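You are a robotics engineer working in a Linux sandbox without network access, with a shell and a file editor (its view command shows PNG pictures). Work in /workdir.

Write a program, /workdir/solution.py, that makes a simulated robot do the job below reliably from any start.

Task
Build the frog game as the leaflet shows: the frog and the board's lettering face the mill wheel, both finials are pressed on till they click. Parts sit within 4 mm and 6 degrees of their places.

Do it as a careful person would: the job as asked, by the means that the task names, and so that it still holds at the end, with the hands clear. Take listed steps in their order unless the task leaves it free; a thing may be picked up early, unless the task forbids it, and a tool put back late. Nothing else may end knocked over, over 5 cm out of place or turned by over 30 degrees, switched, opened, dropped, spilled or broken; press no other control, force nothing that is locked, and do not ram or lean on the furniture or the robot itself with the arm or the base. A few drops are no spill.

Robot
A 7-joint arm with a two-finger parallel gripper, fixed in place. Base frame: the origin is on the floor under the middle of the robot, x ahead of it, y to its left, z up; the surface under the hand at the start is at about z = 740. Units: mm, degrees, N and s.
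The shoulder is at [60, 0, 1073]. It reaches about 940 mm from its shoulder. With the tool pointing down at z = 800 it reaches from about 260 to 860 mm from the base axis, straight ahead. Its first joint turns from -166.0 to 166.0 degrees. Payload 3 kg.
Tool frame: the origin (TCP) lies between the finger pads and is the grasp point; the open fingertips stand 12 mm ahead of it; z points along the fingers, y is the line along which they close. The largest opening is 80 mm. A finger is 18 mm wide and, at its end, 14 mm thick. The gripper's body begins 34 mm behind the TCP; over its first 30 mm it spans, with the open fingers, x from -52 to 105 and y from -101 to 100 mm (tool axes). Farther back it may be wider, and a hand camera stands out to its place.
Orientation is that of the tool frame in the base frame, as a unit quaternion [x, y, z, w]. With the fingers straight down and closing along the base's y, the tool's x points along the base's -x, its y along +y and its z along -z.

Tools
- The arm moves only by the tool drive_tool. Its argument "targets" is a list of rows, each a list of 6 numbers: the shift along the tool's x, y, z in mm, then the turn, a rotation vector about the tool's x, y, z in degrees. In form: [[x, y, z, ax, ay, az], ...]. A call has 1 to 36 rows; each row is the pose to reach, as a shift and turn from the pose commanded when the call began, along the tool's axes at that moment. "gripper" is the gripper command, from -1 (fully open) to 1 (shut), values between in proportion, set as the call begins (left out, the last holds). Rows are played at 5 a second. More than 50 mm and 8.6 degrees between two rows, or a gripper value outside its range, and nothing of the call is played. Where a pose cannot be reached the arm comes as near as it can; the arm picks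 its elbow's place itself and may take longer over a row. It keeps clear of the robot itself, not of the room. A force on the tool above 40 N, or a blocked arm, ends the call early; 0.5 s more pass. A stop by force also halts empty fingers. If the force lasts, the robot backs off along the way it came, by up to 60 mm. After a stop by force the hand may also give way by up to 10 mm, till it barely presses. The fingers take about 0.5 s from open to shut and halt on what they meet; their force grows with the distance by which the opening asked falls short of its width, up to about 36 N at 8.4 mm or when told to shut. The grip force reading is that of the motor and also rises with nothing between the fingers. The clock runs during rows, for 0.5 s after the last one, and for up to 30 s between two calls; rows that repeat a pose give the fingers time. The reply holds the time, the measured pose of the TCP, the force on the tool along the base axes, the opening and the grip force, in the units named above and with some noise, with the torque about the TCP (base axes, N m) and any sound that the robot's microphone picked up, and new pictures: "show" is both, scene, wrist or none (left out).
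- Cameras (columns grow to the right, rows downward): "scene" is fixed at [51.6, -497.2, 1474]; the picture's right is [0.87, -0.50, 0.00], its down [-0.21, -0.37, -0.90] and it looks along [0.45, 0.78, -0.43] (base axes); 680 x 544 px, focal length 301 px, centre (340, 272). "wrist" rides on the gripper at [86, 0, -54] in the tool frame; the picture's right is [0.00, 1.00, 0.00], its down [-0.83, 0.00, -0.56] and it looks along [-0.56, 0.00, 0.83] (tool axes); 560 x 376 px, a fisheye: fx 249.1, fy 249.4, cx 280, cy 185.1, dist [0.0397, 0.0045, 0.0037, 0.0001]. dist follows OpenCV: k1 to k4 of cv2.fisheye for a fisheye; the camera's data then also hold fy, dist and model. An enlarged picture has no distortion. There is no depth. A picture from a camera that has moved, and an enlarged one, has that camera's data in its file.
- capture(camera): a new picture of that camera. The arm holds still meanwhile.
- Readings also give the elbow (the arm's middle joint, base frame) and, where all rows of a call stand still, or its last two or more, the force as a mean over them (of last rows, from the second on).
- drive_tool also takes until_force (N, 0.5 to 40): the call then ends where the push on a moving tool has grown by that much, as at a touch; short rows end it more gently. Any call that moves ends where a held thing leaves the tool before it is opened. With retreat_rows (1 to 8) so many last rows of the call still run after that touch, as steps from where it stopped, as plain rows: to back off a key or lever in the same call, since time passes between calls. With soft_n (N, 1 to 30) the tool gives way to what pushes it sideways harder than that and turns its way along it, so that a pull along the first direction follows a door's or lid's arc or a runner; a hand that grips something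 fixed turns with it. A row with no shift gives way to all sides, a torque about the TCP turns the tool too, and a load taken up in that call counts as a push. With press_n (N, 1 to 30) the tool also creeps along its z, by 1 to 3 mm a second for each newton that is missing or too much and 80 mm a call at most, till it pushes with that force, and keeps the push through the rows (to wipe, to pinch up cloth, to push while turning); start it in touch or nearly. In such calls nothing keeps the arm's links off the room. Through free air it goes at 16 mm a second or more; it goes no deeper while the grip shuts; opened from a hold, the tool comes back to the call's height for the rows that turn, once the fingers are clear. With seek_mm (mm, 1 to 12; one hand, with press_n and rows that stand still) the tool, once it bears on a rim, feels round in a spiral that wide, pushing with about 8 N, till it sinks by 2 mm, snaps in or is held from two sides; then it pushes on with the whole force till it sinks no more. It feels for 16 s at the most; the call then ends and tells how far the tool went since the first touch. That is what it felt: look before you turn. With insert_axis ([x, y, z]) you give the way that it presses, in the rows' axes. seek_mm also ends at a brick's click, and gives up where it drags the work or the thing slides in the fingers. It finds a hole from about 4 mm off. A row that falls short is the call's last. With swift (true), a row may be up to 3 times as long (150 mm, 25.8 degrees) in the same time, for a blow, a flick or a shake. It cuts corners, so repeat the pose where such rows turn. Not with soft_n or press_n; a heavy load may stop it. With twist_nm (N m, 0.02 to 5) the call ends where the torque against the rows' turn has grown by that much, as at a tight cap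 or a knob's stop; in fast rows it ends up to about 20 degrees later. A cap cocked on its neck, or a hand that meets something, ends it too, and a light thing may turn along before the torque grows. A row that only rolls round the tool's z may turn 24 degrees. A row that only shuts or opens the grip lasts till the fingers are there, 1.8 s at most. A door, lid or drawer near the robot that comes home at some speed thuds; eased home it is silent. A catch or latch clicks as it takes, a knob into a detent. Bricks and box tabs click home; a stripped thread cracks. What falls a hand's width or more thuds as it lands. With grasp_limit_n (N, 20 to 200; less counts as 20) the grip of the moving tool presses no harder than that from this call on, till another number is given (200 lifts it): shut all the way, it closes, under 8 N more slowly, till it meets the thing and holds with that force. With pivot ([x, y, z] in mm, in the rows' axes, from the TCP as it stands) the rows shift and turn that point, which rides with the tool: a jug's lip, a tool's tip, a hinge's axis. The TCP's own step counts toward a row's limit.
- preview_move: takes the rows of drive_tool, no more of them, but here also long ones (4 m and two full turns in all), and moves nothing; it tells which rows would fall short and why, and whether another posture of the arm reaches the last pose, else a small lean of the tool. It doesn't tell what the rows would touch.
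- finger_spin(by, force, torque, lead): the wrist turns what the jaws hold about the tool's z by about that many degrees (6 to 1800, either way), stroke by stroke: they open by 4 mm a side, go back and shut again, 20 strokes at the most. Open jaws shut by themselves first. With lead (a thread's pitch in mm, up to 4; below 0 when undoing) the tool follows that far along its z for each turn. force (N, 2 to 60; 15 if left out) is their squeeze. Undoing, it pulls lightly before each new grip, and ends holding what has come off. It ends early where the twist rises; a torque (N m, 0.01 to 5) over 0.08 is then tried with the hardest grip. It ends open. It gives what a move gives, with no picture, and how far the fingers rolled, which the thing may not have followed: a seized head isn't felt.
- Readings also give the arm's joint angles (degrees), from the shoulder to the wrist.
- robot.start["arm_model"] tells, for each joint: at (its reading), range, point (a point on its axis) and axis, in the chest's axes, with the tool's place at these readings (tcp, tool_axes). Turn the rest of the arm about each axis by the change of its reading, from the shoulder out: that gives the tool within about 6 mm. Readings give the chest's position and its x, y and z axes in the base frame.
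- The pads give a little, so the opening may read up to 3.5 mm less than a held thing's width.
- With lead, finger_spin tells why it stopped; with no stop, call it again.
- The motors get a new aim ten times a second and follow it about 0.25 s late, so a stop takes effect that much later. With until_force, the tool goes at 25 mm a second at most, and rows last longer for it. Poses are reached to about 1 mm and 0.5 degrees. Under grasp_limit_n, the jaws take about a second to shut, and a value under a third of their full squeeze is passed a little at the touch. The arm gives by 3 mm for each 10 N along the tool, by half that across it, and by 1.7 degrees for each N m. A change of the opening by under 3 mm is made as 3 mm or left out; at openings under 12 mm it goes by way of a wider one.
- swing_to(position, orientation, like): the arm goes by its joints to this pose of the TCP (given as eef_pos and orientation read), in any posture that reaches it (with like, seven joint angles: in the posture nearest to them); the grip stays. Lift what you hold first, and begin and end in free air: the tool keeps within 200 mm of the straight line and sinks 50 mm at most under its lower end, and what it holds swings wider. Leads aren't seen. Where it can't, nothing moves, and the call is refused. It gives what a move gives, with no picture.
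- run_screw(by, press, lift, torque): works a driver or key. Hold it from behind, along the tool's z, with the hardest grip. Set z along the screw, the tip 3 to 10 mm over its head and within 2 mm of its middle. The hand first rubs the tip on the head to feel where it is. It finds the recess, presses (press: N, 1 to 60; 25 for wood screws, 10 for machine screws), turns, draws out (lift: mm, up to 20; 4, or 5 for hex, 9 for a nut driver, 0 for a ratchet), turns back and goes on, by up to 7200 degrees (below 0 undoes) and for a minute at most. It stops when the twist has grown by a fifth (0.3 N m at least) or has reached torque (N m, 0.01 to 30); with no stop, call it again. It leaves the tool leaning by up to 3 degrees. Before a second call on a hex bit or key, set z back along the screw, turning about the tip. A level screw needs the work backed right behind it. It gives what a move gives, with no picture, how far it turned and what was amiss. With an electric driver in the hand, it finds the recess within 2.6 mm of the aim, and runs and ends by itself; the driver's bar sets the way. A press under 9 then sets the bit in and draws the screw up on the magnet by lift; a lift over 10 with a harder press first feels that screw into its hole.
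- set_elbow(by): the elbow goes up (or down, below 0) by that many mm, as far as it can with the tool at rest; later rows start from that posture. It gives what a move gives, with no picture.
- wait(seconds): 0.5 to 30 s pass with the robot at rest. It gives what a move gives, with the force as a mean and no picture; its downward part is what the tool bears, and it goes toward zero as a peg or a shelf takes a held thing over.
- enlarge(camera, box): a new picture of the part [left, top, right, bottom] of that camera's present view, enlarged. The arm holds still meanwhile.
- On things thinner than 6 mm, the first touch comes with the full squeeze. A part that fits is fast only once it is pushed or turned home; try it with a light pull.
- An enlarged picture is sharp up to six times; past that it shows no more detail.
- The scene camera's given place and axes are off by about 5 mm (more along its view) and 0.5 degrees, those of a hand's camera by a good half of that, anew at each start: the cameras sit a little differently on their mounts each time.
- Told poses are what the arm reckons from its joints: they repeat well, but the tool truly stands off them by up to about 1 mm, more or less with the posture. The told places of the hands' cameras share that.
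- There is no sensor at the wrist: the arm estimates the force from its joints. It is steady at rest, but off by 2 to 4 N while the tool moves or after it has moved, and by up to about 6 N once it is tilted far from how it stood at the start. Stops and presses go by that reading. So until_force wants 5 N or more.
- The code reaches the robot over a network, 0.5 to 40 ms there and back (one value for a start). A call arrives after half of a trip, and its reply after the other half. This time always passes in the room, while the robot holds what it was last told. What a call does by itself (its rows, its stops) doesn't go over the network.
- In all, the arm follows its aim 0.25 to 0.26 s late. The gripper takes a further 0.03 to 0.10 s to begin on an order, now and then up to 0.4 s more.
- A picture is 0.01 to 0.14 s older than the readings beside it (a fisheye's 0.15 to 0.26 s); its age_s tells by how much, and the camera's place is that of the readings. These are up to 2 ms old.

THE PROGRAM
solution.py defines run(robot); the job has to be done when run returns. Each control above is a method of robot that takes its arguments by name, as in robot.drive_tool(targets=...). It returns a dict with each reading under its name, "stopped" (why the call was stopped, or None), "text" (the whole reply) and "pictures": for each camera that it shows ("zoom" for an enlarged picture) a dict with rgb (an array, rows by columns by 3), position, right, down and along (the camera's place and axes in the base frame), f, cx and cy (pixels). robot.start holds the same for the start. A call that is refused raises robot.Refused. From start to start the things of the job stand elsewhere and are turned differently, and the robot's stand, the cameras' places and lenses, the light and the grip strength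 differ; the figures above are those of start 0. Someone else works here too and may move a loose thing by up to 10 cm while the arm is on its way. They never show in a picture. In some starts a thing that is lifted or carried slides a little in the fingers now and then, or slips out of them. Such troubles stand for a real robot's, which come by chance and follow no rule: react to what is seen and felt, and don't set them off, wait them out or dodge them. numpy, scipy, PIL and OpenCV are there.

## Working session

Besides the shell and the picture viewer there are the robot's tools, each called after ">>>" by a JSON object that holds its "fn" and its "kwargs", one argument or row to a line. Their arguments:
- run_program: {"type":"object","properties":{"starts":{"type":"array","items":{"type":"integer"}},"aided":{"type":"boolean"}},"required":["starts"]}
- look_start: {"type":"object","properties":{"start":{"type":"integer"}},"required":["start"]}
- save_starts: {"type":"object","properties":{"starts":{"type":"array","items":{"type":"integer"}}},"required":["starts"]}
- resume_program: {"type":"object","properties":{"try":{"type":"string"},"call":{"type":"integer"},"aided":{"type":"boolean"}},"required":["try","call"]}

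Start 0 reads:
time: 0.0
eef_pos: [482.5, 237.4, 1104.1]
orientation: [0.0, 1.0, 0.0, 0.0]
wrist_force: [0.0, 0.0, 0.0]
ft_torque: [0.0, 0.0, 0.0]
finger_gap: 79.9
grasp_force: 0.0
joint angles: [28.8, -12.2, 0.5, 127.3, 0.1, 64.9, 29.2]
elbow: [72.2, 7.1, 1399.0]
chest position: [0.1, 0.1, 1072.7]
chest axes: [[1.0, 0.0, 0.0], [0.0, 1.0, 0.0], [0.0, 0.0, 1.0]]
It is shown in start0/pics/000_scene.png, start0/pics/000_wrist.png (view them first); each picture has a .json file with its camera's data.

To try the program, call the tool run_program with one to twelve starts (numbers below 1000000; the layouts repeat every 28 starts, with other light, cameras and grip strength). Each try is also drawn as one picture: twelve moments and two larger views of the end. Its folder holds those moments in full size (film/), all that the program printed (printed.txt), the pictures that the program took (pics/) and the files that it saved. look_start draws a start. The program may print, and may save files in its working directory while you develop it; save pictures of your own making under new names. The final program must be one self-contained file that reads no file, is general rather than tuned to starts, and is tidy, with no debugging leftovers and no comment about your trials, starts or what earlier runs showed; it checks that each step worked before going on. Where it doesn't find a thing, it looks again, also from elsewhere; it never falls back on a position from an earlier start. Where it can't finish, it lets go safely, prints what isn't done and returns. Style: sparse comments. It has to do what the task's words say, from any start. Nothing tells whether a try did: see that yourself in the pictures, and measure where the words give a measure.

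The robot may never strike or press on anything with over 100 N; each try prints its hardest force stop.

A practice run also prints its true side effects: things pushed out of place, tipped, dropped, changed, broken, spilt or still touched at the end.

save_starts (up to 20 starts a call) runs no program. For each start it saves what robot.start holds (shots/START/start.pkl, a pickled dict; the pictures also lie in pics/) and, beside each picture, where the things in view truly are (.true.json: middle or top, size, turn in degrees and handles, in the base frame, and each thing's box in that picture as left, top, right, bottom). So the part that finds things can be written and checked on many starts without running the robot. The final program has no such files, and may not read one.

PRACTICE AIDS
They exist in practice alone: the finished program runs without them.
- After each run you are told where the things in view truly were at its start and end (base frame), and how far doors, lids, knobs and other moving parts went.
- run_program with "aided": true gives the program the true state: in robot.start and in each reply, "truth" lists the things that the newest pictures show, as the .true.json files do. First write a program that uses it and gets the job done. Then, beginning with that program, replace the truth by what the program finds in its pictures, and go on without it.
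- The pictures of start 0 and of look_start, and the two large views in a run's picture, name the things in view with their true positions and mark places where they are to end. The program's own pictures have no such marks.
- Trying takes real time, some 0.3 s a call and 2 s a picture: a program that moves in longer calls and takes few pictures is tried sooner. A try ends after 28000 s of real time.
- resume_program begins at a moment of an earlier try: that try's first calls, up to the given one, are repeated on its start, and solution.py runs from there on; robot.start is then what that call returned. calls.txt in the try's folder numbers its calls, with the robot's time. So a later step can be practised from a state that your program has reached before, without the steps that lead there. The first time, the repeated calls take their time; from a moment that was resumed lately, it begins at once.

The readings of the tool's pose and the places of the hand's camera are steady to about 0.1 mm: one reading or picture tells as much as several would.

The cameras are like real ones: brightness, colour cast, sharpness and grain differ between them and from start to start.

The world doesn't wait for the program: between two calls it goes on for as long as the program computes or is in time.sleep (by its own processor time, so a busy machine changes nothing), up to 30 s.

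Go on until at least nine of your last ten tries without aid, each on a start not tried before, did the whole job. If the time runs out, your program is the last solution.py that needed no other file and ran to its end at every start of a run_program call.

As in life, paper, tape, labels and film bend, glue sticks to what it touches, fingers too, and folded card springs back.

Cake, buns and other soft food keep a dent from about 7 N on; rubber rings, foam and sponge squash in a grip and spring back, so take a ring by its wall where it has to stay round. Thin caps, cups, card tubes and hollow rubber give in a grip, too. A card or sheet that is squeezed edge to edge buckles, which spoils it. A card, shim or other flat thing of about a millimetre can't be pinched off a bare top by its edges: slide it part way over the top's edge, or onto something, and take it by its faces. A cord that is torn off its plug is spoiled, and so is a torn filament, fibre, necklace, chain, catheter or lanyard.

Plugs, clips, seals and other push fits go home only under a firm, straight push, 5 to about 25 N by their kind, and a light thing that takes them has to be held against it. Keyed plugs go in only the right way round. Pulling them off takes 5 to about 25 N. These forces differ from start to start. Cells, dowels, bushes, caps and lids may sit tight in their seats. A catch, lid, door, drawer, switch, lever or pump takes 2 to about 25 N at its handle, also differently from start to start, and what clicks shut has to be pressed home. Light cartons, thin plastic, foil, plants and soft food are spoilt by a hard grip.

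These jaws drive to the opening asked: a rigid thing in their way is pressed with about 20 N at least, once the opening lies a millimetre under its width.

```bash
cd /workdir; ls -laR . | head -50; cat start0/pics/*.json; nproc; free -g
```

```text
.:
total 16
drwxr-xr-x  4 agent agent 4096 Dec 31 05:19 .
drwxr-xr-x 22 root  root  4096 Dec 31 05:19 ..
drwxr-xr-x  2 agent agent 4096 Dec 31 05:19 pics
drwxr-xr-x  3 agent agent 4096 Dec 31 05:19 start0

./pics:
total 8
drwxr-xr-x 2 agent agent 4096 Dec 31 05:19 .
drwxr-xr-x 4 agent agent 4096 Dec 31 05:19 ..

./start0:
total 12
drwxr-xr-x 3 agent agent 4096 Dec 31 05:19 .
drwxr-xr-x 4 agent agent 4096 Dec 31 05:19 ..
drwxr-xr-x 2 agent agent 4096 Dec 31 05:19 pics

./start0/pics:
total 908
drwxr-xr-x 2 agent agent   4096 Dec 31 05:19 .
drwxr-xr-x 3 agent agent   4096 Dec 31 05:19 ..
-rw-r--r-- 1 agent agent    196 Jan  1  1970 000_scene.json
-rw-r--r-- 1 agent agent 609969 Jan  1  1970 000_scene.png
-rw-r--r-- 1 agent agent    269 Jan  1  1970 000_wrist.json
-rw-r--r-- 1 agent agent 300683 Jan  1  1970 000_wrist.png
{"position": [51.6, -497.2, 1474.0], "right": [0.8671, -0.4982, 0.0], "down": [-0.2133, -0.3711, -0.9038], "along": [0.4503, 0.7836, -0.4281], "f": 301.3, "cx": 340.0, "cy": 272.0, "age_s": 0.112}{"position": [396.6, 237.0, 1157.9], "right": [-0.0004, 1.0, -0.002], "down": [0.8268, 0.0015, 0.5624], "along": [0.5624, -0.0013, -0.8268], "f": 249.1, "cx": 280.0, "cy": 185.1, "fy": 249.4, "dist": [0.0397, 0.0045, 0.0037, 0.0001], "model": "fisheye", "age_s": 0.191}2
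               total        used        free      shared  buff/cache   available
Mem:               3           0           3           0           0           3
Swap:              0           0           0
```

View /workdir/start0/pics/000_scene.png

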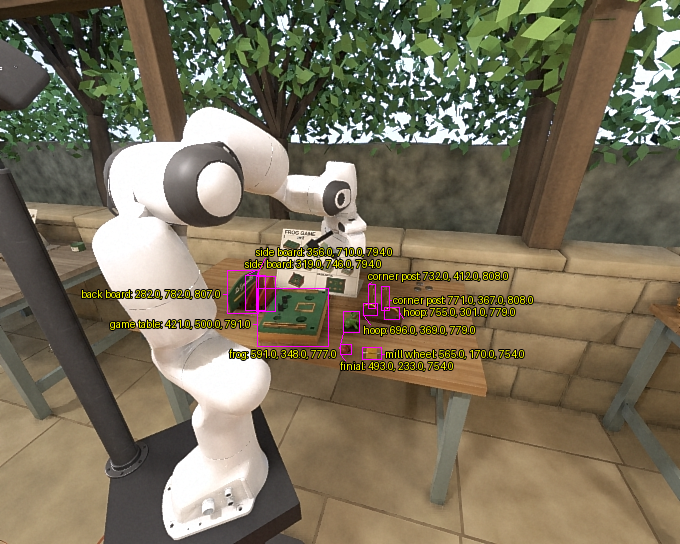

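View /workdir/start0/pics/000_wrist.png

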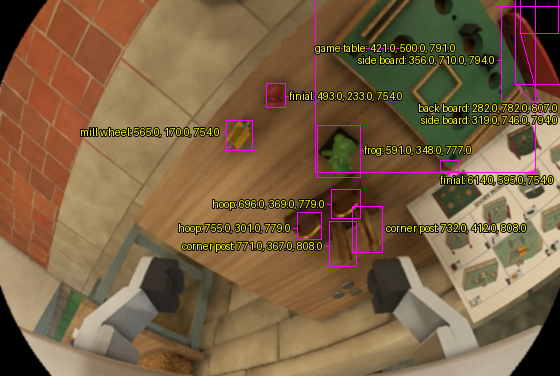

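>>> {"fn": "save_starts", "kwargs": {
  "starts": [0,1,2,3,4,5,6,7,8,9,10,11,12,13,14,15,16,17,18,19]
}}

```text
shots/0: start.pkl, pics/000_scene.true.json, pics/000_wrist.true.json
shots/1: start.pkl, pics/000_scene.true.json, pics/000_wrist.true.json
shots/2: start.pkl, pics/000_scene.true.json, pics/000_wrist.true.json
shots/3: start.pkl, pics/000_scene.true.json, pics/000_wrist.true.json
shots/4: start.pkl, pics/000_scene.true.json, pics/000_wrist.true.json
shots/5: start.pkl, pics/000_scene.true.json, pics/000_wrist.true.json
shots/6: start.pkl, pics/000_scene.true.json, pics/000_wrist.true.json
shots/7: start.pkl, pics/000_scene.true.json, pics/000_wrist.true.json
shots/8: start.pkl, pics/000_scene.true.json, pics/000_wrist.true.json
shots/9: start.pkl, pics/000_scene.true.json, pics/000_wrist.true.json
shots/10: start.pkl, pics/000_scene.true.json, pics/000_wrist.true.json
shots/11: start.pkl, pics/000_scene.true.json, pics/000_wrist.true.json
shots/12: start.pkl, pics/000_scene.true.json, pics/000_wrist.true.json
shots/13: start.pkl, pics/000_scene.true.json, pics/000_wrist.true.json
shots/14: start.pkl, pics/000_scene.true.json, pics/000_wrist.true.json
shots/15: start.pkl, pics/000_scene.true.json, pics/000_wrist.true.json
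shots/16: start.pkl, pics/000_scene.true.json, pics/000_wrist.true.json
shots/17: start.pkl, pics/000_scene.true.json, pics/000_wrist.true.json
shots/18: start.pkl, pics/000_scene.true.json, pics/000_wrist.true.json
shots/19: start.pkl, pics/000_scene.true.json, pics/000_wrist.true.json
```

```bash
cd /workdir; ls -R shots | head -30; cat shots/0/pics/*.true.json; python3 -c "
import pickle
d=pickle.load(open('shots/0/start.pkl','rb'))
for k,v in d.items():
    if k!='pictures': print(k,v)
for k,v in d['pictures'].items(): print(k,{a:(b if a!='rgb' else b.shape) for a,b in v.items()})
"; python3 -V; pip list 2>/dev/null; which gcc g++ cc
```

```text
shots:
0
1
10
11
12
13
14
15
16
17
18
19
2
3
4
5
6
7
8
9

shots/0:
pics
start.pkl

shots/0/pics:
000_scene.json
000_scene.png
000_scene.true.json
{"time_s": 0.0, "things": [{"name": "game table", "centre": [421.0, 500.0, 791.0], "size": [300.0, 220.0, 102.0], "yaw": -126.0, "tilt": 0, "foot_top_z": [740.0, 842.0], "box": [257, 288, 328, 346]}, {"name": "corner post", "centre": [732.0, 412.0, 808.0], "size": [22.0, 22.0, 125.0], "yaw": -49.0, "tilt": 0, "foot_top_z": [746.0, 871.0], "box": [368, 284, 375, 308]}, {"name": "hoop", "centre": [696.0, 369.0, 779.0], "size": [62.0, 8.0, 67.0], "yaw": -49.0, "tilt": 0, "foot_top_z": [746.0, 813.0], "box": [363, 303, 377, 315]}, {"name": "corner post", "centre": [771.0, 367.0, 808.0], "size": [22.0, 22.0, 125.0], "yaw": -49.0, "tilt": 0, "foot_top_z": [746.0, 871.0], "box": [381, 286, 389, 310]}, {"name": "hoop", "centre": [755.0, 301.0, 779.0], "size": [62.0, 8.0, 67.0], "yaw": -49.0, "tilt": 0, "foot_top_z": [746.0, 813.0], "box": [384, 307, 399, 319]}, {"name": "back board", "centre": [282.0, 782.0, 807.0], "size": [251.0, 8.0, 118.0], "yaw": 46.0, "tilt": 0, "foot_top_z": [748.0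, 866.0], "box": [227, 270, 258, 313]}, {"name": "side board", "centre": [319.0, 746.0, 794.0], "size": [8.0, 171.0, 92.0], "yaw": -44.0, "tilt": 0, "foot_top_z": [748.0, 840.0], "box": [245, 275, 265, 310]}, {"name": "side board", "centre": [356.0, 710.0, 794.0], "size": [8.0, 171.0, 92.0], "yaw": -44.0, "tilt": 0, "foot_top_z": [748.0, 840.0], "box": [256, 276, 275, 311]}, {"name": "frog", "centre": [591.0, 348.0, 777.0], "size": [48.0, 62.0, 75.0], "yaw": 55.0, "tilt": 0, "foot_top_z": [740.0, 815.0], "box": [343, 311, 359, 332]}, {"name": "mill wheel", "centre": [565.0, 170.0, 754.0], "size": [65.0, 29.0, 29.0], "yaw": 142.0, "tilt": 0, "foot_top_z": [740.0, 769.0], "box": [362, 347, 381, 359]}, {"name": "finial", "centre": [614.0, 595.0, 754.0], "size": [28.0, 28.0, 34.0], "yaw": -30.0, "tilt": 90, "foot_top_z": [740.0, 768.0]}, {"name": "finial", "centre": [493.0, 233.0, 754.0], "size": [28.0, 28.0, 34.0], "yaw": -175.0, "tilt": 90, "foot_top_z": [740.0, 768.0], "box": [340, 344, 351, 354]}]}{"time_s": 0.0, "things": [{"name": "game table", "centre": [421.0, 500.0, 791.0], "size": [300.0, 220.0, 102.0], "yaw": -126.0, "tilt": 0, "foot_top_z": [740.0, 842.0], "box": [315, -81, 535, 172]}, {"name": "corner post", "centre": [732.0, 412.0, 808.0], "size": [22.0, 22.0, 125.0], "yaw": -49.0, "tilt": 0, "foot_top_z": [746.0, 871.0], "box": [352, 206, 382, 252]}, {"name": "hoop", "centre": [696.0, 369.0, 779.0], "size": [62.0, 8.0, 67.0], "yaw": -49.0, "tilt": 0, "foot_top_z": [746.0, 813.0], "box": [331, 189, 360, 218]}, {"name": "corner post", "centre": [771.0, 367.0, 808.0], "size": [22.0, 22.0, 125.0], "yaw": -49.0, "tilt": 0, "foot_top_z": [746.0, 871.0], "box": [329, 221, 356, 266]}, {"name": "hoop", "centre": [755.0, 301.0, 779.0], "size": [62.0, 8.0, 67.0], "yaw":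 -49.0, "tilt": 0, "foot_top_z": [746.0, 813.0], "box": [297, 212, 321, 239]}, {"name": "back board", "centre": [282.0, 782.0, 807.0], "size": [251.0, 8.0, 118.0], "yaw": 46.0, "tilt": 0, "foot_top_z": [748.0, 866.0], "box": [520, -39, 558, 33]}, {"name": "side board", "centre": [319.0, 746.0, 794.0], "size": [8.0, 171.0, 92.0], "yaw": -44.0, "tilt": 0, "foot_top_z": [748.0, 840.0], "box": [515, -10, 571, 84]}, {"name": "side board", "centre": [356.0, 710.0, 794.0], "size": [8.0, 171.0, 92.0], "yaw": -44.0, "tilt": 0, "foot_top_z": [748.0, 840.0], "box": [501, 6, 565, 101]}, {"name": "frog", "centre": [591.0, 348.0, 777.0], "size": [48.0, 62.0, 75.0], "yaw": 55.0, "tilt": 0, "foot_top_z": [740.0, 815.0], "box": [317, 125, 360, 177]}, {"name": "mill wheel", "centre": [565.0, 170.0, 754.0], "size": [65.0, 29.0, 29.0], "yaw": 142.0, "tilt": 0, "foot_top_z": [740.0, 769.0], "box": [226, 120, 252, 150]}, {"name": "finial", "centre": [614.0, 595.0, 754.0], "size": [28.0, 28.0, 34.0], "yaw": -30.0, "tilt": 90, "foot_top_z": [740.0, 768.0], "box": [440, 160, 458, 171]}, {"name": "finial", "centre": [493.0, 233.0, 754.0], "size": [28.0, 28.0, 34.0], "yaw": -175.0, "tilt": 90, "foot_top_z": [740.0, 768.0], "box": [266, 83, 285, 107]}]}stopped None
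text time: 0.0
eef_pos: [482.5, 237.4, 1104.1]
orientation: [0.0, 1.0, 0.0, 0.0]
wrist_force: [0.0, 0.0, 0.0]
ft_torque: [0.0, 0.0, 0.0]
finger_gap: 79.9
grasp_force: 0.0
joint angles: [28.8, -12.2, 0.5, 127.3, 0.1, 64.9, 29.2]
elbow: [72.2, 7.1, 1399.0]
chest position: [0.1, 0.1, 1072.7]
chest axes: [[1.0, 0.0, 0.0], [0.0, 1.0, 0.0], [0.0, 0.0, 1.0]]
time 0.0
eef_pos [482.5, 237.4, 1104.1]
orientation [0.0, 1.0, 0.0, 0.0]
wrist_force [0.0, 0.0, 0.0]
ft_torque [0.0, 0.0, 0.0]
finger_gap 79.9
grasp_force 0.0
joint angles [28.8, -12.2, 0.5, 127.3, 0.1, 64.9, 29.2]
elbow [72.2, 7.1, 1399.0]
chest position [0.1, 0.1, 1072.7]
chest axes [[1.0, 0.0, 0.0], [0.0, 1.0, 0.0], [0.0, 0.0, 1.0]]
arm_model {'at': [28.84, -12.19, 0.47, 127.3, 0.05, 64.9, 29.23], 'range': [[-164.0, 164.0], [-99.0, 99.0], [-164.0, 164.0], [6.0, 174.0], [-164.0, 164.0], [-33.0, 179.0], [-209.0, 119.0]], 'point': [[60.0, 0.0, 0.0], [60.0, 0.0, 0.0], [1.5, -32.2, 308.9], [71.9, 7.3, 326.3], [405.7, 194.4, 238.1], [405.7, 194.4, 238.1], [482.5, 237.4, 131.1]], 'axis': [[0.0, 0.0, 1.0], [-0.4823, 0.876, 0.0], [-0.185, -0.1018, 0.9775], [-0.4893, 0.8721, -0.0017], [0.7901, 0.4425, -0.4243], [-0.489, 0.8723, -0.0009], [0.0004, -0.0009, -1.0]], 'slides': [False, False, False, False, False, False, False], 'tcp': [482.6, 237.3, 31.1], 'tool_axes': [[-1.0, -0.0008, -0.0004], [-0.0008, 1.0, -0.0009], [0.0004, -0.0009, -1.0]]}
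scene {'position': array([  51.6, -497.2, 1474. ]), 'right': array([ 0.8671, -0.4982,  0.    ]), 'down': array([-0.2133, -0.3711, -0.9038]), 'along': array([ 0.4503,  0.7836, -0.4281]), 'f': 301.3, 'cx': 340.0, 'cy': 272.0, 'age_s': 0.112, 'rgb': (544, 680, 3)}
wrist {'position': array([ 396.6,  237. , 1157.9]), 'right': array([-4.e-04,  1.e+00, -2.e-03]), 'down': array([0.8268, 0.0015, 0.5624]), 'along': array([ 0.5624, -0.0013, -0.8268]), 'f': 249.1, 'cx': 280.0, 'cy': 185.1, 'fy': 249.4, 'dist': array([0.0397, 0.0045, 0.0037, 0.0001]), 'model': 'fisheye', 'age_s': 0.191, 'rgb': (376, 560, 3)}
Python 3.13.15which: no gcc in (/usr/local/sbin:/usr/local/bin:/usr/sbin:/usr/bin:/sbin:/bin)
which: no g++ in (/usr/local/sbin:/usr/local/bin:/usr/sbin:/usr/bin:/sbin:/bin)
which: no cc in (/usr/local/sbin:/usr/local/bin:/usr/sbin:/usr/bin:/sbin:/bin)
```

>>> {"fn": "save_starts", "kwargs": {
  "starts": [20,21,22,23,24,25,26,27]
}}

```text
shots/20: start.pkl, pics/000_scene.true.json, pics/000_wrist.true.json
shots/21: start.pkl, pics/000_scene.true.json, pics/000_wrist.true.json
shots/22: start.pkl, pics/000_scene.true.json, pics/000_wrist.true.json
shots/23: start.pkl, pics/000_scene.true.json, pics/000_wrist.true.json
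shots/24: start.pkl, pics/000_scene.true.json, pics/000_wrist.true.json
shots/25: start.pkl, pics/000_scene.true.json, pics/000_wrist.true.json
shots/26: start.pkl, pics/000_scene.true.json, pics/000_wrist.true.json
shots/27: start.pkl, pics/000_scene.true.json, pics/000_wrist.true.json
```

```bash
cd /workdir; python3 -c "
import numpy, scipy, cv2, PIL; print(numpy.__version__, scipy.__version__, cv2.__version__, PIL.__version__)
import pkgutil; print([m.name for m in pkgutil.iter_modules() if 'site' in str(m.module_finder)])
import json,pickle
for s in range(28):
    d=pickle.load(open(f'shots/{s}/start.pkl','rb'))
    print('START',s,d['eef_pos'],d['orientation'],d['chest position'],d['pictures']['scene']['position'],d['pictures']['scene']['along'],d['pictures']['scene']['f'])
    T={}
    for c in ['scene','wrist']:
        for t in json.load(open(f'shots/{s}/pics/000_{c}.true.json'))['things']:
            T[(t['name'],tuple(t['centre']))]=t
    if s<8:
      for k in sorted(T): t=T[k]; print('   ',t['name'],t['centre'],t['size'],t['yaw'],t['tilt'],t['foot_top_z'])
    else:
      for k in sorted(T):
        t=T[k]
        if t['name'] in('game table','back board'): print('   ',len(T),t['name'],t['centre'],t['size'],t['yaw'],t['tilt'],t['foot_top_z'])
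"
```

```text
2.3.5 1.16.1 4.12.0 12.3.0
['OpenGL', 'PIL', 'absl', 'etils', 'fsspec', 'glfw', 'importlib_resources', 'mujoco', 'numpy', 'scipy', 'typing_extensions', 'zipp']
START 0 [482.5, 237.4, 1104.1] [0.0, 1.0, 0.0, 0.0] [0.1, 0.1, 1072.7] [  51.6 -497.2 1474. ] [ 0.4503  0.7836 -0.4281] 301.3
    back board [282.0, 782.0, 807.0] [251.0, 8.0, 118.0] 46.0 0 [748.0, 866.0]
    corner post [732.0, 412.0, 808.0] [22.0, 22.0, 125.0] -49.0 0 [746.0, 871.0]
    corner post [771.0, 367.0, 808.0] [22.0, 22.0, 125.0] -49.0 0 [746.0, 871.0]
    finial [493.0, 233.0, 754.0] [28.0, 28.0, 34.0] -175.0 90 [740.0, 768.0]
    finial [614.0, 595.0, 754.0] [28.0, 28.0, 34.0] -30.0 90 [740.0, 768.0]
    frog [591.0, 348.0, 777.0] [48.0, 62.0, 75.0] 55.0 0 [740.0, 815.0]
    game table [421.0, 500.0, 791.0] [300.0, 220.0, 102.0] -126.0 0 [740.0, 842.0]
    hoop [696.0, 369.0, 779.0] [62.0, 8.0, 67.0] -49.0 0 [746.0, 813.0]
    hoop [755.0, 301.0, 779.0] [62.0, 8.0, 67.0] -49.0 0 [746.0, 813.0]
    mill wheel [565.0, 170.0, 754.0] [65.0, 29.0, 29.0] 142.0 0 [740.0, 769.0]
    side board [319.0, 746.0, 794.0] [8.0, 171.0, 92.0] -44.0 0 [748.0, 840.0]
    side board [356.0, 710.0, 794.0] [8.0, 171.0, 92.0] -44.0 0 [748.0, 840.0]
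START 1 [207.8, 476.5, 1123.6] [0.0, 1.0, 0.0, 0.0] [-0.3, -0.0, 1073.0] [ 399.5 -497.5 1473. ] [-0.1422  0.7054 -0.6944] 290.2
    back board [113.0, 746.0, 807.0] [251.0, 8.0, 118.0] 56.0 0 [748.0, 866.0]
    corner post [590.0, 433.0, 808.0] [22.0, 22.0, 125.0] -36.0 0 [746.0, 871.0]
    corner post [638.0, 397.0, 808.0] [22.0, 22.0, 125.0] -36.0 0 [746.0, 871.0]
    finial [523.0, 253.0, 754.0] [28.0, 28.0, 34.0] -115.0 90 [740.0, 768.0]
    finial [755.0, 222.0, 754.0] [28.0, 28.0, 34.0] -68.0 90 [740.0, 768.0]
    frog [481.0, 317.0, 777.0] [48.0, 62.0, 75.0] 13.0 0 [740.0, 815.0]
    game table [343.0, 513.0, 791.0] [300.0, 220.0, 102.0] -128.0 0 [740.0, 842.0]
    hoop [566.0, 383.0, 779.0] [62.0, 8.0, 67.0] -36.0 0 [746.0, 813.0]
    hoop [638.0, 329.0, 779.0] [62.0, 8.0, 67.0] -36.0 0 [746.0, 813.0]
    mill wheel [522.0, 153.0, 754.0] [65.0, 29.0, 29.0] -160.0 0 [740.0, 769.0]
    side board [156.0, 717.0, 794.0] [8.0, 171.0, 92.0] -34.0 0 [748.0, 840.0]
    side board [199.0, 688.0, 794.0] [8.0, 171.0, 92.0] -34.0 0 [748.0, 840.0]
START 2 [174.6, 439.1, 1088.4] [0.0, 1.0, 0.0, 0.0] [-0.0, -0.2, 1073.1] [ 221.5 -497.  1474.5] [ 0.401   0.8685 -0.2914] 294.9
    back board [153.0, 830.0, 807.0] [251.0, 8.0, 118.0] 33.0 0 [748.0, 866.0]
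    corner post [617.0, 467.0, 808.0] [22.0, 22.0, 125.0] -43.0 0 [746.0, 871.0]
    corner post [660.0, 425.0, 808.0] [22.0, 22.0, 125.0] -43.0 0 [746.0, 871.0]
    finial [477.0, 663.0, 754.0] [28.0, 28.0, 34.0] 110.0 90 [740.0, 768.0]
    finial [626.0, 179.0, 754.0] [28.0, 28.0, 34.0] -114.0 90 [740.0, 768.0]
    frog [459.0, 324.0, 777.0] [48.0, 62.0, 75.0] 121.0 0 [740.0, 815.0]
    game table [308.0, 540.0, 791.0] [300.0, 220.0, 102.0] -37.0 0 [740.0, 842.0]
    hoop [586.0, 420.0, 779.0] [62.0, 8.0, 67.0] -43.0 0 [746.0, 813.0]
    hoop [652.0, 358.0, 779.0] [62.0, 8.0, 67.0] -43.0 0 [746.0, 813.0]
    mill wheel [586.0, 130.0, 754.0] [65.0, 29.0, 29.0] 139.0 0 [740.0, 769.0]
    side board [181.0, 786.0, 794.0] [8.0, 171.0, 92.0] -57.0 0 [748.0, 840.0]
    side board [209.0, 742.0, 794.0] [8.0, 171.0, 92.0] -57.0 0 [748.0, 840.0]
START 3 [354.1, 331.9, 1048.4] [0.0, 1.0, 0.0, 0.0] [-0.0, -0.0, 1072.9] [ 399.9  499.5 1472.1] [-0.0297 -0.1491 -0.9884] 295.6
    back board [187.0, 725.0, 807.0] [251.0, 8.0, 118.0] 47.0 0 [748.0, 866.0]
    corner post [674.0, 353.0, 808.0] [22.0, 22.0, 125.0] -47.0 0 [746.0, 871.0]
    corner post [715.0, 309.0, 808.0] [22.0, 22.0, 125.0] -47.0 0 [746.0, 871.0]
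    finial [488.0, 182.0, 754.0] [28.0, 28.0, 34.0] -1.0 90 [740.0, 768.0]
    finial [589.0, 255.0, 754.0] [28.0, 28.0, 34.0] -47.0 90 [740.0, 768.0]
    frog [751.0, 132.0, 777.0] [48.0, 62.0, 75.0] -70.0 0 [740.0, 815.0]
    game table [464.0, 463.0, 791.0] [300.0, 220.0, 102.0] 130.0 0 [740.0, 842.0]
    hoop [640.0, 308.0, 779.0] [62.0, 8.0, 67.0] -47.0 0 [746.0, 813.0]
    hoop [702.0, 242.0, 779.0] [62.0, 8.0, 67.0] -47.0 0 [746.0, 813.0]
    mill wheel [787.0, 426.0, 754.0] [65.0, 29.0, 29.0] -10.0 0 [740.0, 769.0]
    side board [225.0, 689.0, 794.0] [8.0, 171.0, 92.0] -43.0 0 [748.0, 840.0]
    side board [263.0, 653.0, 794.0] [8.0, 171.0, 92.0] -43.0 0 [748.0, 840.0]
START 4 [507.2, 198.9, 1028.3] [0.0, 1.0, 0.0, 0.0] [-0.1, 0.0, 1073.0] [  51.4  499.7 1472.3] [ 0.4019 -0.0872 -0.9115] 241.4
    back board [30.0, 825.0, 807.0] [251.0, 8.0, 118.0] 40.0 0 [748.0, 866.0]
    corner post [514.0, 499.0, 808.0] [22.0, 22.0, 125.0] -20.0 0 [746.0, 871.0]
    corner post [570.0, 479.0, 808.0] [22.0, 22.0, 125.0] -20.0 0 [746.0, 871.0]
    finial [416.0, 227.0, 754.0] [28.0, 28.0, 34.0] 120.0 90 [740.0, 768.0]
    finial [504.0, 314.0, 754.0] [28.0, 28.0, 34.0] 152.0 90 [740.0, 768.0]
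    frog [352.0, 372.0, 777.0] [48.0, 62.0, 75.0] 138.0 0 [740.0, 815.0]
    game table [297.0, 618.0, 791.0] [300.0, 220.0, 102.0] 139.0 0 [740.0, 842.0]
    hoop [504.0, 444.0, 779.0] [62.0, 8.0, 67.0] -20.0 0 [746.0, 813.0]
    hoop [588.0, 413.0, 779.0] [62.0, 8.0, 67.0] -20.0 0 [746.0, 813.0]
    mill wheel [331.0, 296.0, 754.0] [65.0, 29.0, 29.0] -43.0 0 [740.0, 769.0]
    post holder [557.0, 457.0, 751.0] [180.0, 110.0, 22.0] -20.0 0 [740.0, 762.0]
    side board [64.0, 785.0, 794.0] [8.0, 171.0, 92.0] -50.0 0 [748.0, 840.0]
    side board [97.0, 746.0, 794.0] [8.0, 171.0, 92.0] -50.0 0 [748.0, 840.0]
START 5 [398.9, 128.6, 1047.7] [0.0, 1.0, 0.0, 0.0] [0.1, -0.1, 1073.1] [  51.3  500.3 1312.2] [ 0.373   0.0714 -0.9251] 227.9
    back board [132.0, 762.0, 807.0] [251.0, 8.0, 118.0] 24.0 0 [748.0, 866.0]
    corner post [599.0, 424.0, 808.0] [22.0, 22.0, 125.0] -48.0 0 [746.0, 871.0]
    corner post [639.0, 379.0, 808.0] [22.0, 22.0, 125.0] -48.0 0 [746.0, 871.0]
    finial [515.0, 166.0, 754.0] [28.0, 28.0, 34.0] 154.0 90 [740.0, 768.0]
    finial [676.0, 237.0, 754.0] [28.0, 28.0, 34.0] 165.0 90 [740.0, 768.0]
    frog [519.0, 481.0, 777.0] [48.0, 62.0, 75.0] 72.0 0 [740.0, 815.0]
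    game table [297.0, 532.0, 791.0] [300.0, 220.0, 102.0] 44.0 0 [740.0, 842.0]
    hoop [565.0, 379.0, 779.0] [62.0, 8.0, 67.0] -48.0 0 [746.0, 813.0]
    hoop [625.0, 312.0, 779.0] [62.0, 8.0, 67.0] -48.0 0 [746.0, 813.0]
    mill wheel [555.0, 68.0, 754.0] [65.0, 29.0, 29.0] -87.0 0 [740.0, 769.0]
    post holder [617.0, 366.0, 751.0] [180.0, 110.0, 22.0] -48.0 0 [740.0, 762.0]
    side board [153.0, 715.0, 794.0] [8.0, 171.0, 92.0] -66.0 0 [748.0, 840.0]
    side board [174.0, 667.0, 794.0] [8.0, 171.0, 92.0] -66.0 0 [748.0, 840.0]
START 6 [137.8, 419.5, 1059.8] [0.0, 1.0, 0.0, 0.0] [0.1, -0.0, 1072.9] [ 220.3  499.6 1472. ] [ 0.0674 -0.1344 -0.9886] 296.1
    back board [174.0, 804.0, 807.0] [251.0, 8.0, 118.0] 29.0 0 [748.0, 866.0]
    corner post [673.0, 467.0, 808.0] [22.0, 22.0, 125.0] -46.0 0 [746.0, 871.0]
    corner post [715.0, 424.0, 808.0] [22.0, 22.0, 125.0] -46.0 0 [746.0, 871.0]
    finial [438.0, 348.0, 754.0] [28.0, 28.0, 34.0] 83.0 90 [740.0, 768.0]
    finial [664.0, 270.0, 754.0] [28.0, 28.0, 34.0] -157.0 90 [740.0, 768.0]
    frog [558.0, 207.0, 777.0] [48.0, 62.0, 75.0] 54.0 0 [740.0, 815.0]
    game table [382.0, 575.0, 791.0] [300.0, 220.0, 102.0] 27.0 0 [740.0, 842.0]
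    hoop [641.0, 422.0, 779.0] [62.0, 8.0, 67.0] -46.0 0 [746.0, 813.0]
    hoop [703.0, 357.0, 779.0] [62.0, 8.0, 67.0] -46.0 0 [746.0, 813.0]
    mill wheel [752.0, 199.0, 754.0] [65.0, 29.0, 29.0] -31.0 0 [740.0, 769.0]
    side board [200.0, 758.0, 794.0] [8.0, 171.0, 92.0] -61.0 0 [748.0, 840.0]
    side board [225.0, 713.0, 794.0] [8.0, 171.0, 92.0] -61.0 0 [748.0, 840.0]
START 7 [445.2, -6.0, 1076.0] [0.0, 1.0, 0.0, 0.0] [0.1, 0.0, 1072.9] [  51.9  500.3 1472.5] [ 0.5337  0.069  -0.8428] 234.2
    back board [85.0, 666.0, 807.0] [251.0, 8.0, 118.0] 78.0 0 [748.0, 866.0]
    corner post [514.0, 292.0, 808.0] [22.0, 22.0, 125.0] -38.0 0 [746.0, 871.0]
    corner post [561.0, 256.0, 808.0] [22.0, 22.0, 125.0] -38.0 0 [746.0, 871.0]
    finial [490.0, 120.0, 754.0] [28.0, 28.0, 34.0] 129.0 90 [740.0, 768.0]
    finial [587.0, 69.0, 754.0] [28.0, 28.0, 34.0] -77.0 90 [740.0, 768.0]
    frog [260.0, 290.0, 777.0] [48.0, 62.0, 75.0] 81.0 0 [740.0, 815.0]
    game table [354.0, 464.0, 791.0] [300.0, 220.0, 102.0] -54.0 0 [740.0, 842.0]
    hoop [488.0, 243.0, 779.0] [62.0, 8.0, 67.0] -38.0 0 [746.0, 813.0]
    hoop [559.0, 188.0, 779.0] [62.0, 8.0, 67.0] -38.0 0 [746.0, 813.0]
    mill wheel [761.0, 185.0, 754.0] [65.0, 29.0, 29.0] 131.0 0 [740.0, 769.0]
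    post holder [542.0, 239.0, 751.0] [180.0, 110.0, 22.0] -38.0 0 [740.0, 762.0]
    side board [136.0, 655.0, 794.0] [8.0, 171.0, 92.0] -12.0 0 [748.0, 840.0]
    side board [187.0, 644.0, 794.0] [8.0, 171.0, 92.0] -12.0 0 [748.0, 840.0]
START 8 [341.4, 344.5, 1100.4] [0.0, 1.0, 0.0, 0.0] [-0.1, 0.1, 1073.1] [  52.4  650.3 1312.9] [ 0.6655  0.0719 -0.7429] 227.9
    12 back board [201.0, 719.0, 807.0] [251.0, 8.0, 118.0] 73.0 0 [748.0, 866.0]
    12 game table [420.0, 462.0, 791.0] [300.0, 220.0, 102.0] 28.0 0 [740.0, 842.0]
START 9 [513.6, 175.1, 1015.6] [0.0, 1.0, 0.0, 0.0] [-0.0, 0.1, 1073.0] [  51.6  649.5 1472.3] [ 0.4407 -0.1256 -0.8888] 287.5
    13 back board [83.0, 791.0, 807.0] [251.0, 8.0, 118.0] 50.0 0 [748.0, 866.0]
    13 game table [312.0, 621.0, 791.0] [300.0, 220.0, 102.0] -140.0 0 [740.0, 842.0]
START 10 [454.5, 279.7, 1018.3] [0.0, 1.0, 0.0, 0.0] [-0.1, 0.0, 1073.0] [ 219.7 -497.  1313.6] [-0.0867  0.8417 -0.5329] 333.6
    13 back board [147.0, 731.0, 807.0] [251.0, 8.0, 118.0] 64.0 0 [748.0, 866.0]
    13 game table [433.0, 502.0, 791.0] [300.0, 220.0, 102.0] -100.0 0 [740.0, 842.0]
START 11 [455.4, 307.1, 1105.4] [0.0, 1.0, 0.0, 0.0] [0.0, -0.1, 1073.1] [  51.9  500.8 1312.7] [ 0.5302  0.23   -0.8161] 227.9
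    13 back board [136.0, 673.0, 807.0] [251.0, 8.0, 118.0] 50.0 0 [748.0, 866.0]
    13 game table [390.0, 489.0, 791.0] [300.0, 220.0, 102.0] 137.0 0 [740.0, 842.0]
START 12 [-40.6, 453.0, 1064.8] [0.001, 1.0, 0.0, -0.001] [-0.2, 0.1, 1073.2] [ 219.6  648.8 1472.2] [-0.1224 -0.3217 -0.9389] 298.7
    12 back board [124.0, 751.0, 807.0] [251.0, 8.0, 118.0] 40.0 0 [748.0, 866.0]
    12 game table [387.0, 553.0, 791.0] [300.0, 220.0, 102.0] -153.0 0 [740.0, 842.0]
START 13 [117.1, 419.7, 1084.0] [0.0, 1.0, 0.0, 0.0] [-0.1, -0.0, 1072.9] [ 399.5  499.9 1472.1] [-0.1585 -0.0185 -0.9872] 248.7
    12 back board [136.0, 847.0, 807.0] [251.0, 8.0, 118.0] 29.0 0 [748.0, 866.0]
    12 game table [394.0, 624.0, 791.0] [300.0, 220.0, 102.0] -49.0 0 [740.0, 842.0]
START 14 [-48.4, 392.6, 1049.6] [0.0, 1.0, 0.0, 0.0] [-0.1, -0.1, 1072.9] [ 399.   499.5 1472.2] [-0.3042 -0.1337 -0.9432] 230.8
    12 back board [73.0, 861.0, 807.0] [251.0, 8.0, 118.0] 33.0 0 [748.0, 866.0]
    12 game table [389.0, 677.0, 791.0] [300.0, 220.0, 102.0] 128.0 0 [740.0, 842.0]
START 15 [208.2, 344.1, 1055.8] [0.0, 1.0, 0.0, 0.0] [-0.0, -0.0, 1073.1] [ 220.6  499.9 1472.1] [ 0.1677 -0.0243 -0.9855] 274.3
    12 back board [134.0, 779.0, 807.0] [251.0, 8.0, 118.0] 77.0 0 [748.0, 866.0]
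    12 game table [421.0, 582.0, 791.0] [300.0, 220.0, 102.0] -45.0 0 [740.0, 842.0]
START 16 [387.9, 64.7, 1086.7] [0.0, 1.0, 0.0, 0.0] [-0.1, 0.1, 1073.2] [ 399.1  499.  1472.3] [-0.2558 -0.2912 -0.9219] 287.7
    12 back board [77.0, 699.0, 807.0] [251.0, 8.0, 118.0] 44.0 0 [748.0, 866.0]
    12 game table [288.0, 477.0, 791.0] [300.0, 220.0, 102.0] -45.0 0 [740.0, 842.0]
START 17 [152.9, 397.6, 1044.2] [0.0, 1.0, 0.0, 0.0] [0.1, -0.2, 1073.1] [ 399.5  499.9 1312. ] [-0.1469 -0.0243 -0.9889] 227.9
    12 back board [62.0, 816.0, 807.0] [251.0, 8.0, 118.0] 73.0 0 [748.0, 866.0]
    12 game table [332.0, 614.0, 791.0] [300.0, 220.0, 102.0] 36.0 0 [740.0, 842.0]
START 18 [110.8, 453.3, 1085.9] [0.0, 1.0, 0.001, 0.0] [-0.1, 0.0, 1073.0] [ 400.8 -497.1 1473.6] [ 0.216   0.8107 -0.5442] 333.8
    13 back board [174.0, 726.0, 807.0] [251.0, 8.0, 118.0] 38.0 0 [748.0, 866.0]
    13 game table [383.0, 514.0, 791.0] [300.0, 220.0, 102.0] -45.0 0 [740.0, 842.0]
START 19 [199.9, 458.4, 1121.9] [0.0, 1.0, 0.001, 0.001] [0.0, -0.1, 1073.1] [ 219.9  649.5 1472. ] [-0.0355 -0.1398 -0.9895] 319.6
    12 back board [163.0, 861.0, 807.0] [251.0, 8.0, 118.0] 18.0 0 [748.0, 866.0]
    12 game table [322.0, 554.0, 791.0] [300.0, 220.0, 102.0] 17.0 0 [740.0, 842.0]
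START 20 [411.3, 257.5, 1067.5] [0.0, 1.0, 0.0, 0.0] [0.1, -0.1, 1073.0] [  52.   500.1 1312.7] [ 0.5712  0.035  -0.8201] 272.7
    12 back board [202.0, 719.0, 807.0] [251.0, 8.0, 118.0] 28.0 0 [748.0, 866.0]
    12 game table [478.0, 493.0, 791.0] [300.0, 220.0, 102.0] -26.0 0 [740.0, 842.0]
START 21 [100.0, 523.9, 1121.6] [-0.001, 1.0, 0.0, 0.0] [0.0, -0.0, 1073.2] [ 221.   500.8 1472.2] [ 0.2887  0.2288 -0.9297] 229.0
    13 back board [196.0, 651.0, 807.0] [251.0, 8.0, 118.0] 18.0 0 [748.0, 866.0]
    13 game table [360.0, 425.0, 791.0] [300.0, 220.0, 102.0] 46.0 0 [740.0, 842.0]
START 22 [476.2, 208.2, 1024.8] [-0.001, 1.0, 0.0, 0.001] [0.2, -0.1, 1073.0] [  52.   650.2 1472.6] [ 0.5759  0.0551 -0.8157] 244.1
    13 back board [97.0, 785.0, 807.0] [251.0, 8.0, 118.0] 42.0 0 [748.0, 866.0]
    13 game table [334.0, 542.0, 791.0] [300.0, 220.0, 102.0] 28.0 0 [740.0, 842.0]
START 23 [395.6, 307.0, 1102.6] [-0.001, 1.0, -0.001, 0.0] [-0.1, -0.0, 1073.0] [ 220.8  649.2 1472.2] [ 0.2448 -0.2212 -0.944 ] 234.8
    13 back board [143.0, 801.0, 807.0] [251.0, 8.0, 118.0] 11.0 0 [748.0, 866.0]
    13 game table [325.0, 540.0, 791.0] [300.0, 220.0, 102.0] -126.0 0 [740.0, 842.0]
START 24 [394.9, 112.6, 1074.1] [0.0, 1.0, 0.0, 0.0] [0.1, -0.1, 1073.0] [ 220.5  648.7 1312.3] [ 0.1633 -0.3755 -0.9123] 227.9
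    12 back board [166.0, 733.0, 807.0] [251.0, 8.0, 118.0] 54.0 0 [748.0, 866.0]
    12 game table [436.0, 538.0, 791.0] [300.0, 220.0, 102.0] -37.0 0 [740.0, 842.0]
START 25 [370.7, 312.6, 1030.8] [0.0, 1.0, 0.0, 0.0] [-0.0, 0.1, 1073.0] [ 400.2  649.1 1472.1] [ 0.0764 -0.2655 -0.9611] 335.1
    14 back board [236.0, 685.0, 807.0] [251.0, 8.0, 118.0] 16.0 0 [748.0, 866.0]
    14 game table [443.0, 479.0, 791.0] [300.0, 220.0, 102.0] -142.0 0 [740.0, 842.0]
START 26 [437.9, 208.7, 1079.3] [0.0, 1.0, 0.0, 0.0] [-0.1, -0.0, 1073.0] [  52.  -498.8 1472.9] [ 0.5674  0.3655 -0.7379] 296.2
    12 back board [764.0, 320.0, 807.0] [251.0, 8.0, 118.0] -2.0 0 [748.0, 866.0]
    12 game table [695.0, 2.0, 791.0] [300.0, 220.0, 102.0] -81.0 0 [740.0, 842.0]
START 27 [61.1, 392.2, 1075.7] [0.0, 1.0, 0.001, -0.001] [-0.1, 0.0, 1073.1] [ 399.6  649.  1472.2] [-0.1043 -0.2797 -0.9544] 271.6
    12 back board [100.0, 769.0, 807.0] [251.0, 8.0, 118.0] 40.0 0 [748.0, 866.0]
    12 game table [356.0, 536.0, 791.0] [300.0, 220.0, 102.0] -35.0 0 [740.0, 842.0]
```

```bash
cd /workdir; mkdir -p v; python3 -c "
from PIL import Image
import numpy as np
for k in range(0,28,6):
    ims=[np.array(Image.open(f'shots/{s%28}/pics/000_scene.png').convert('RGB')) for s in range(k,k+6)]
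    Image.fromarray(np.vstack([np.hstack(ims[:3]),np.hstack(ims[3:])])).save(f'v/scenes{k}.jpg',quality=90)
"
```

```text
(no output)
```

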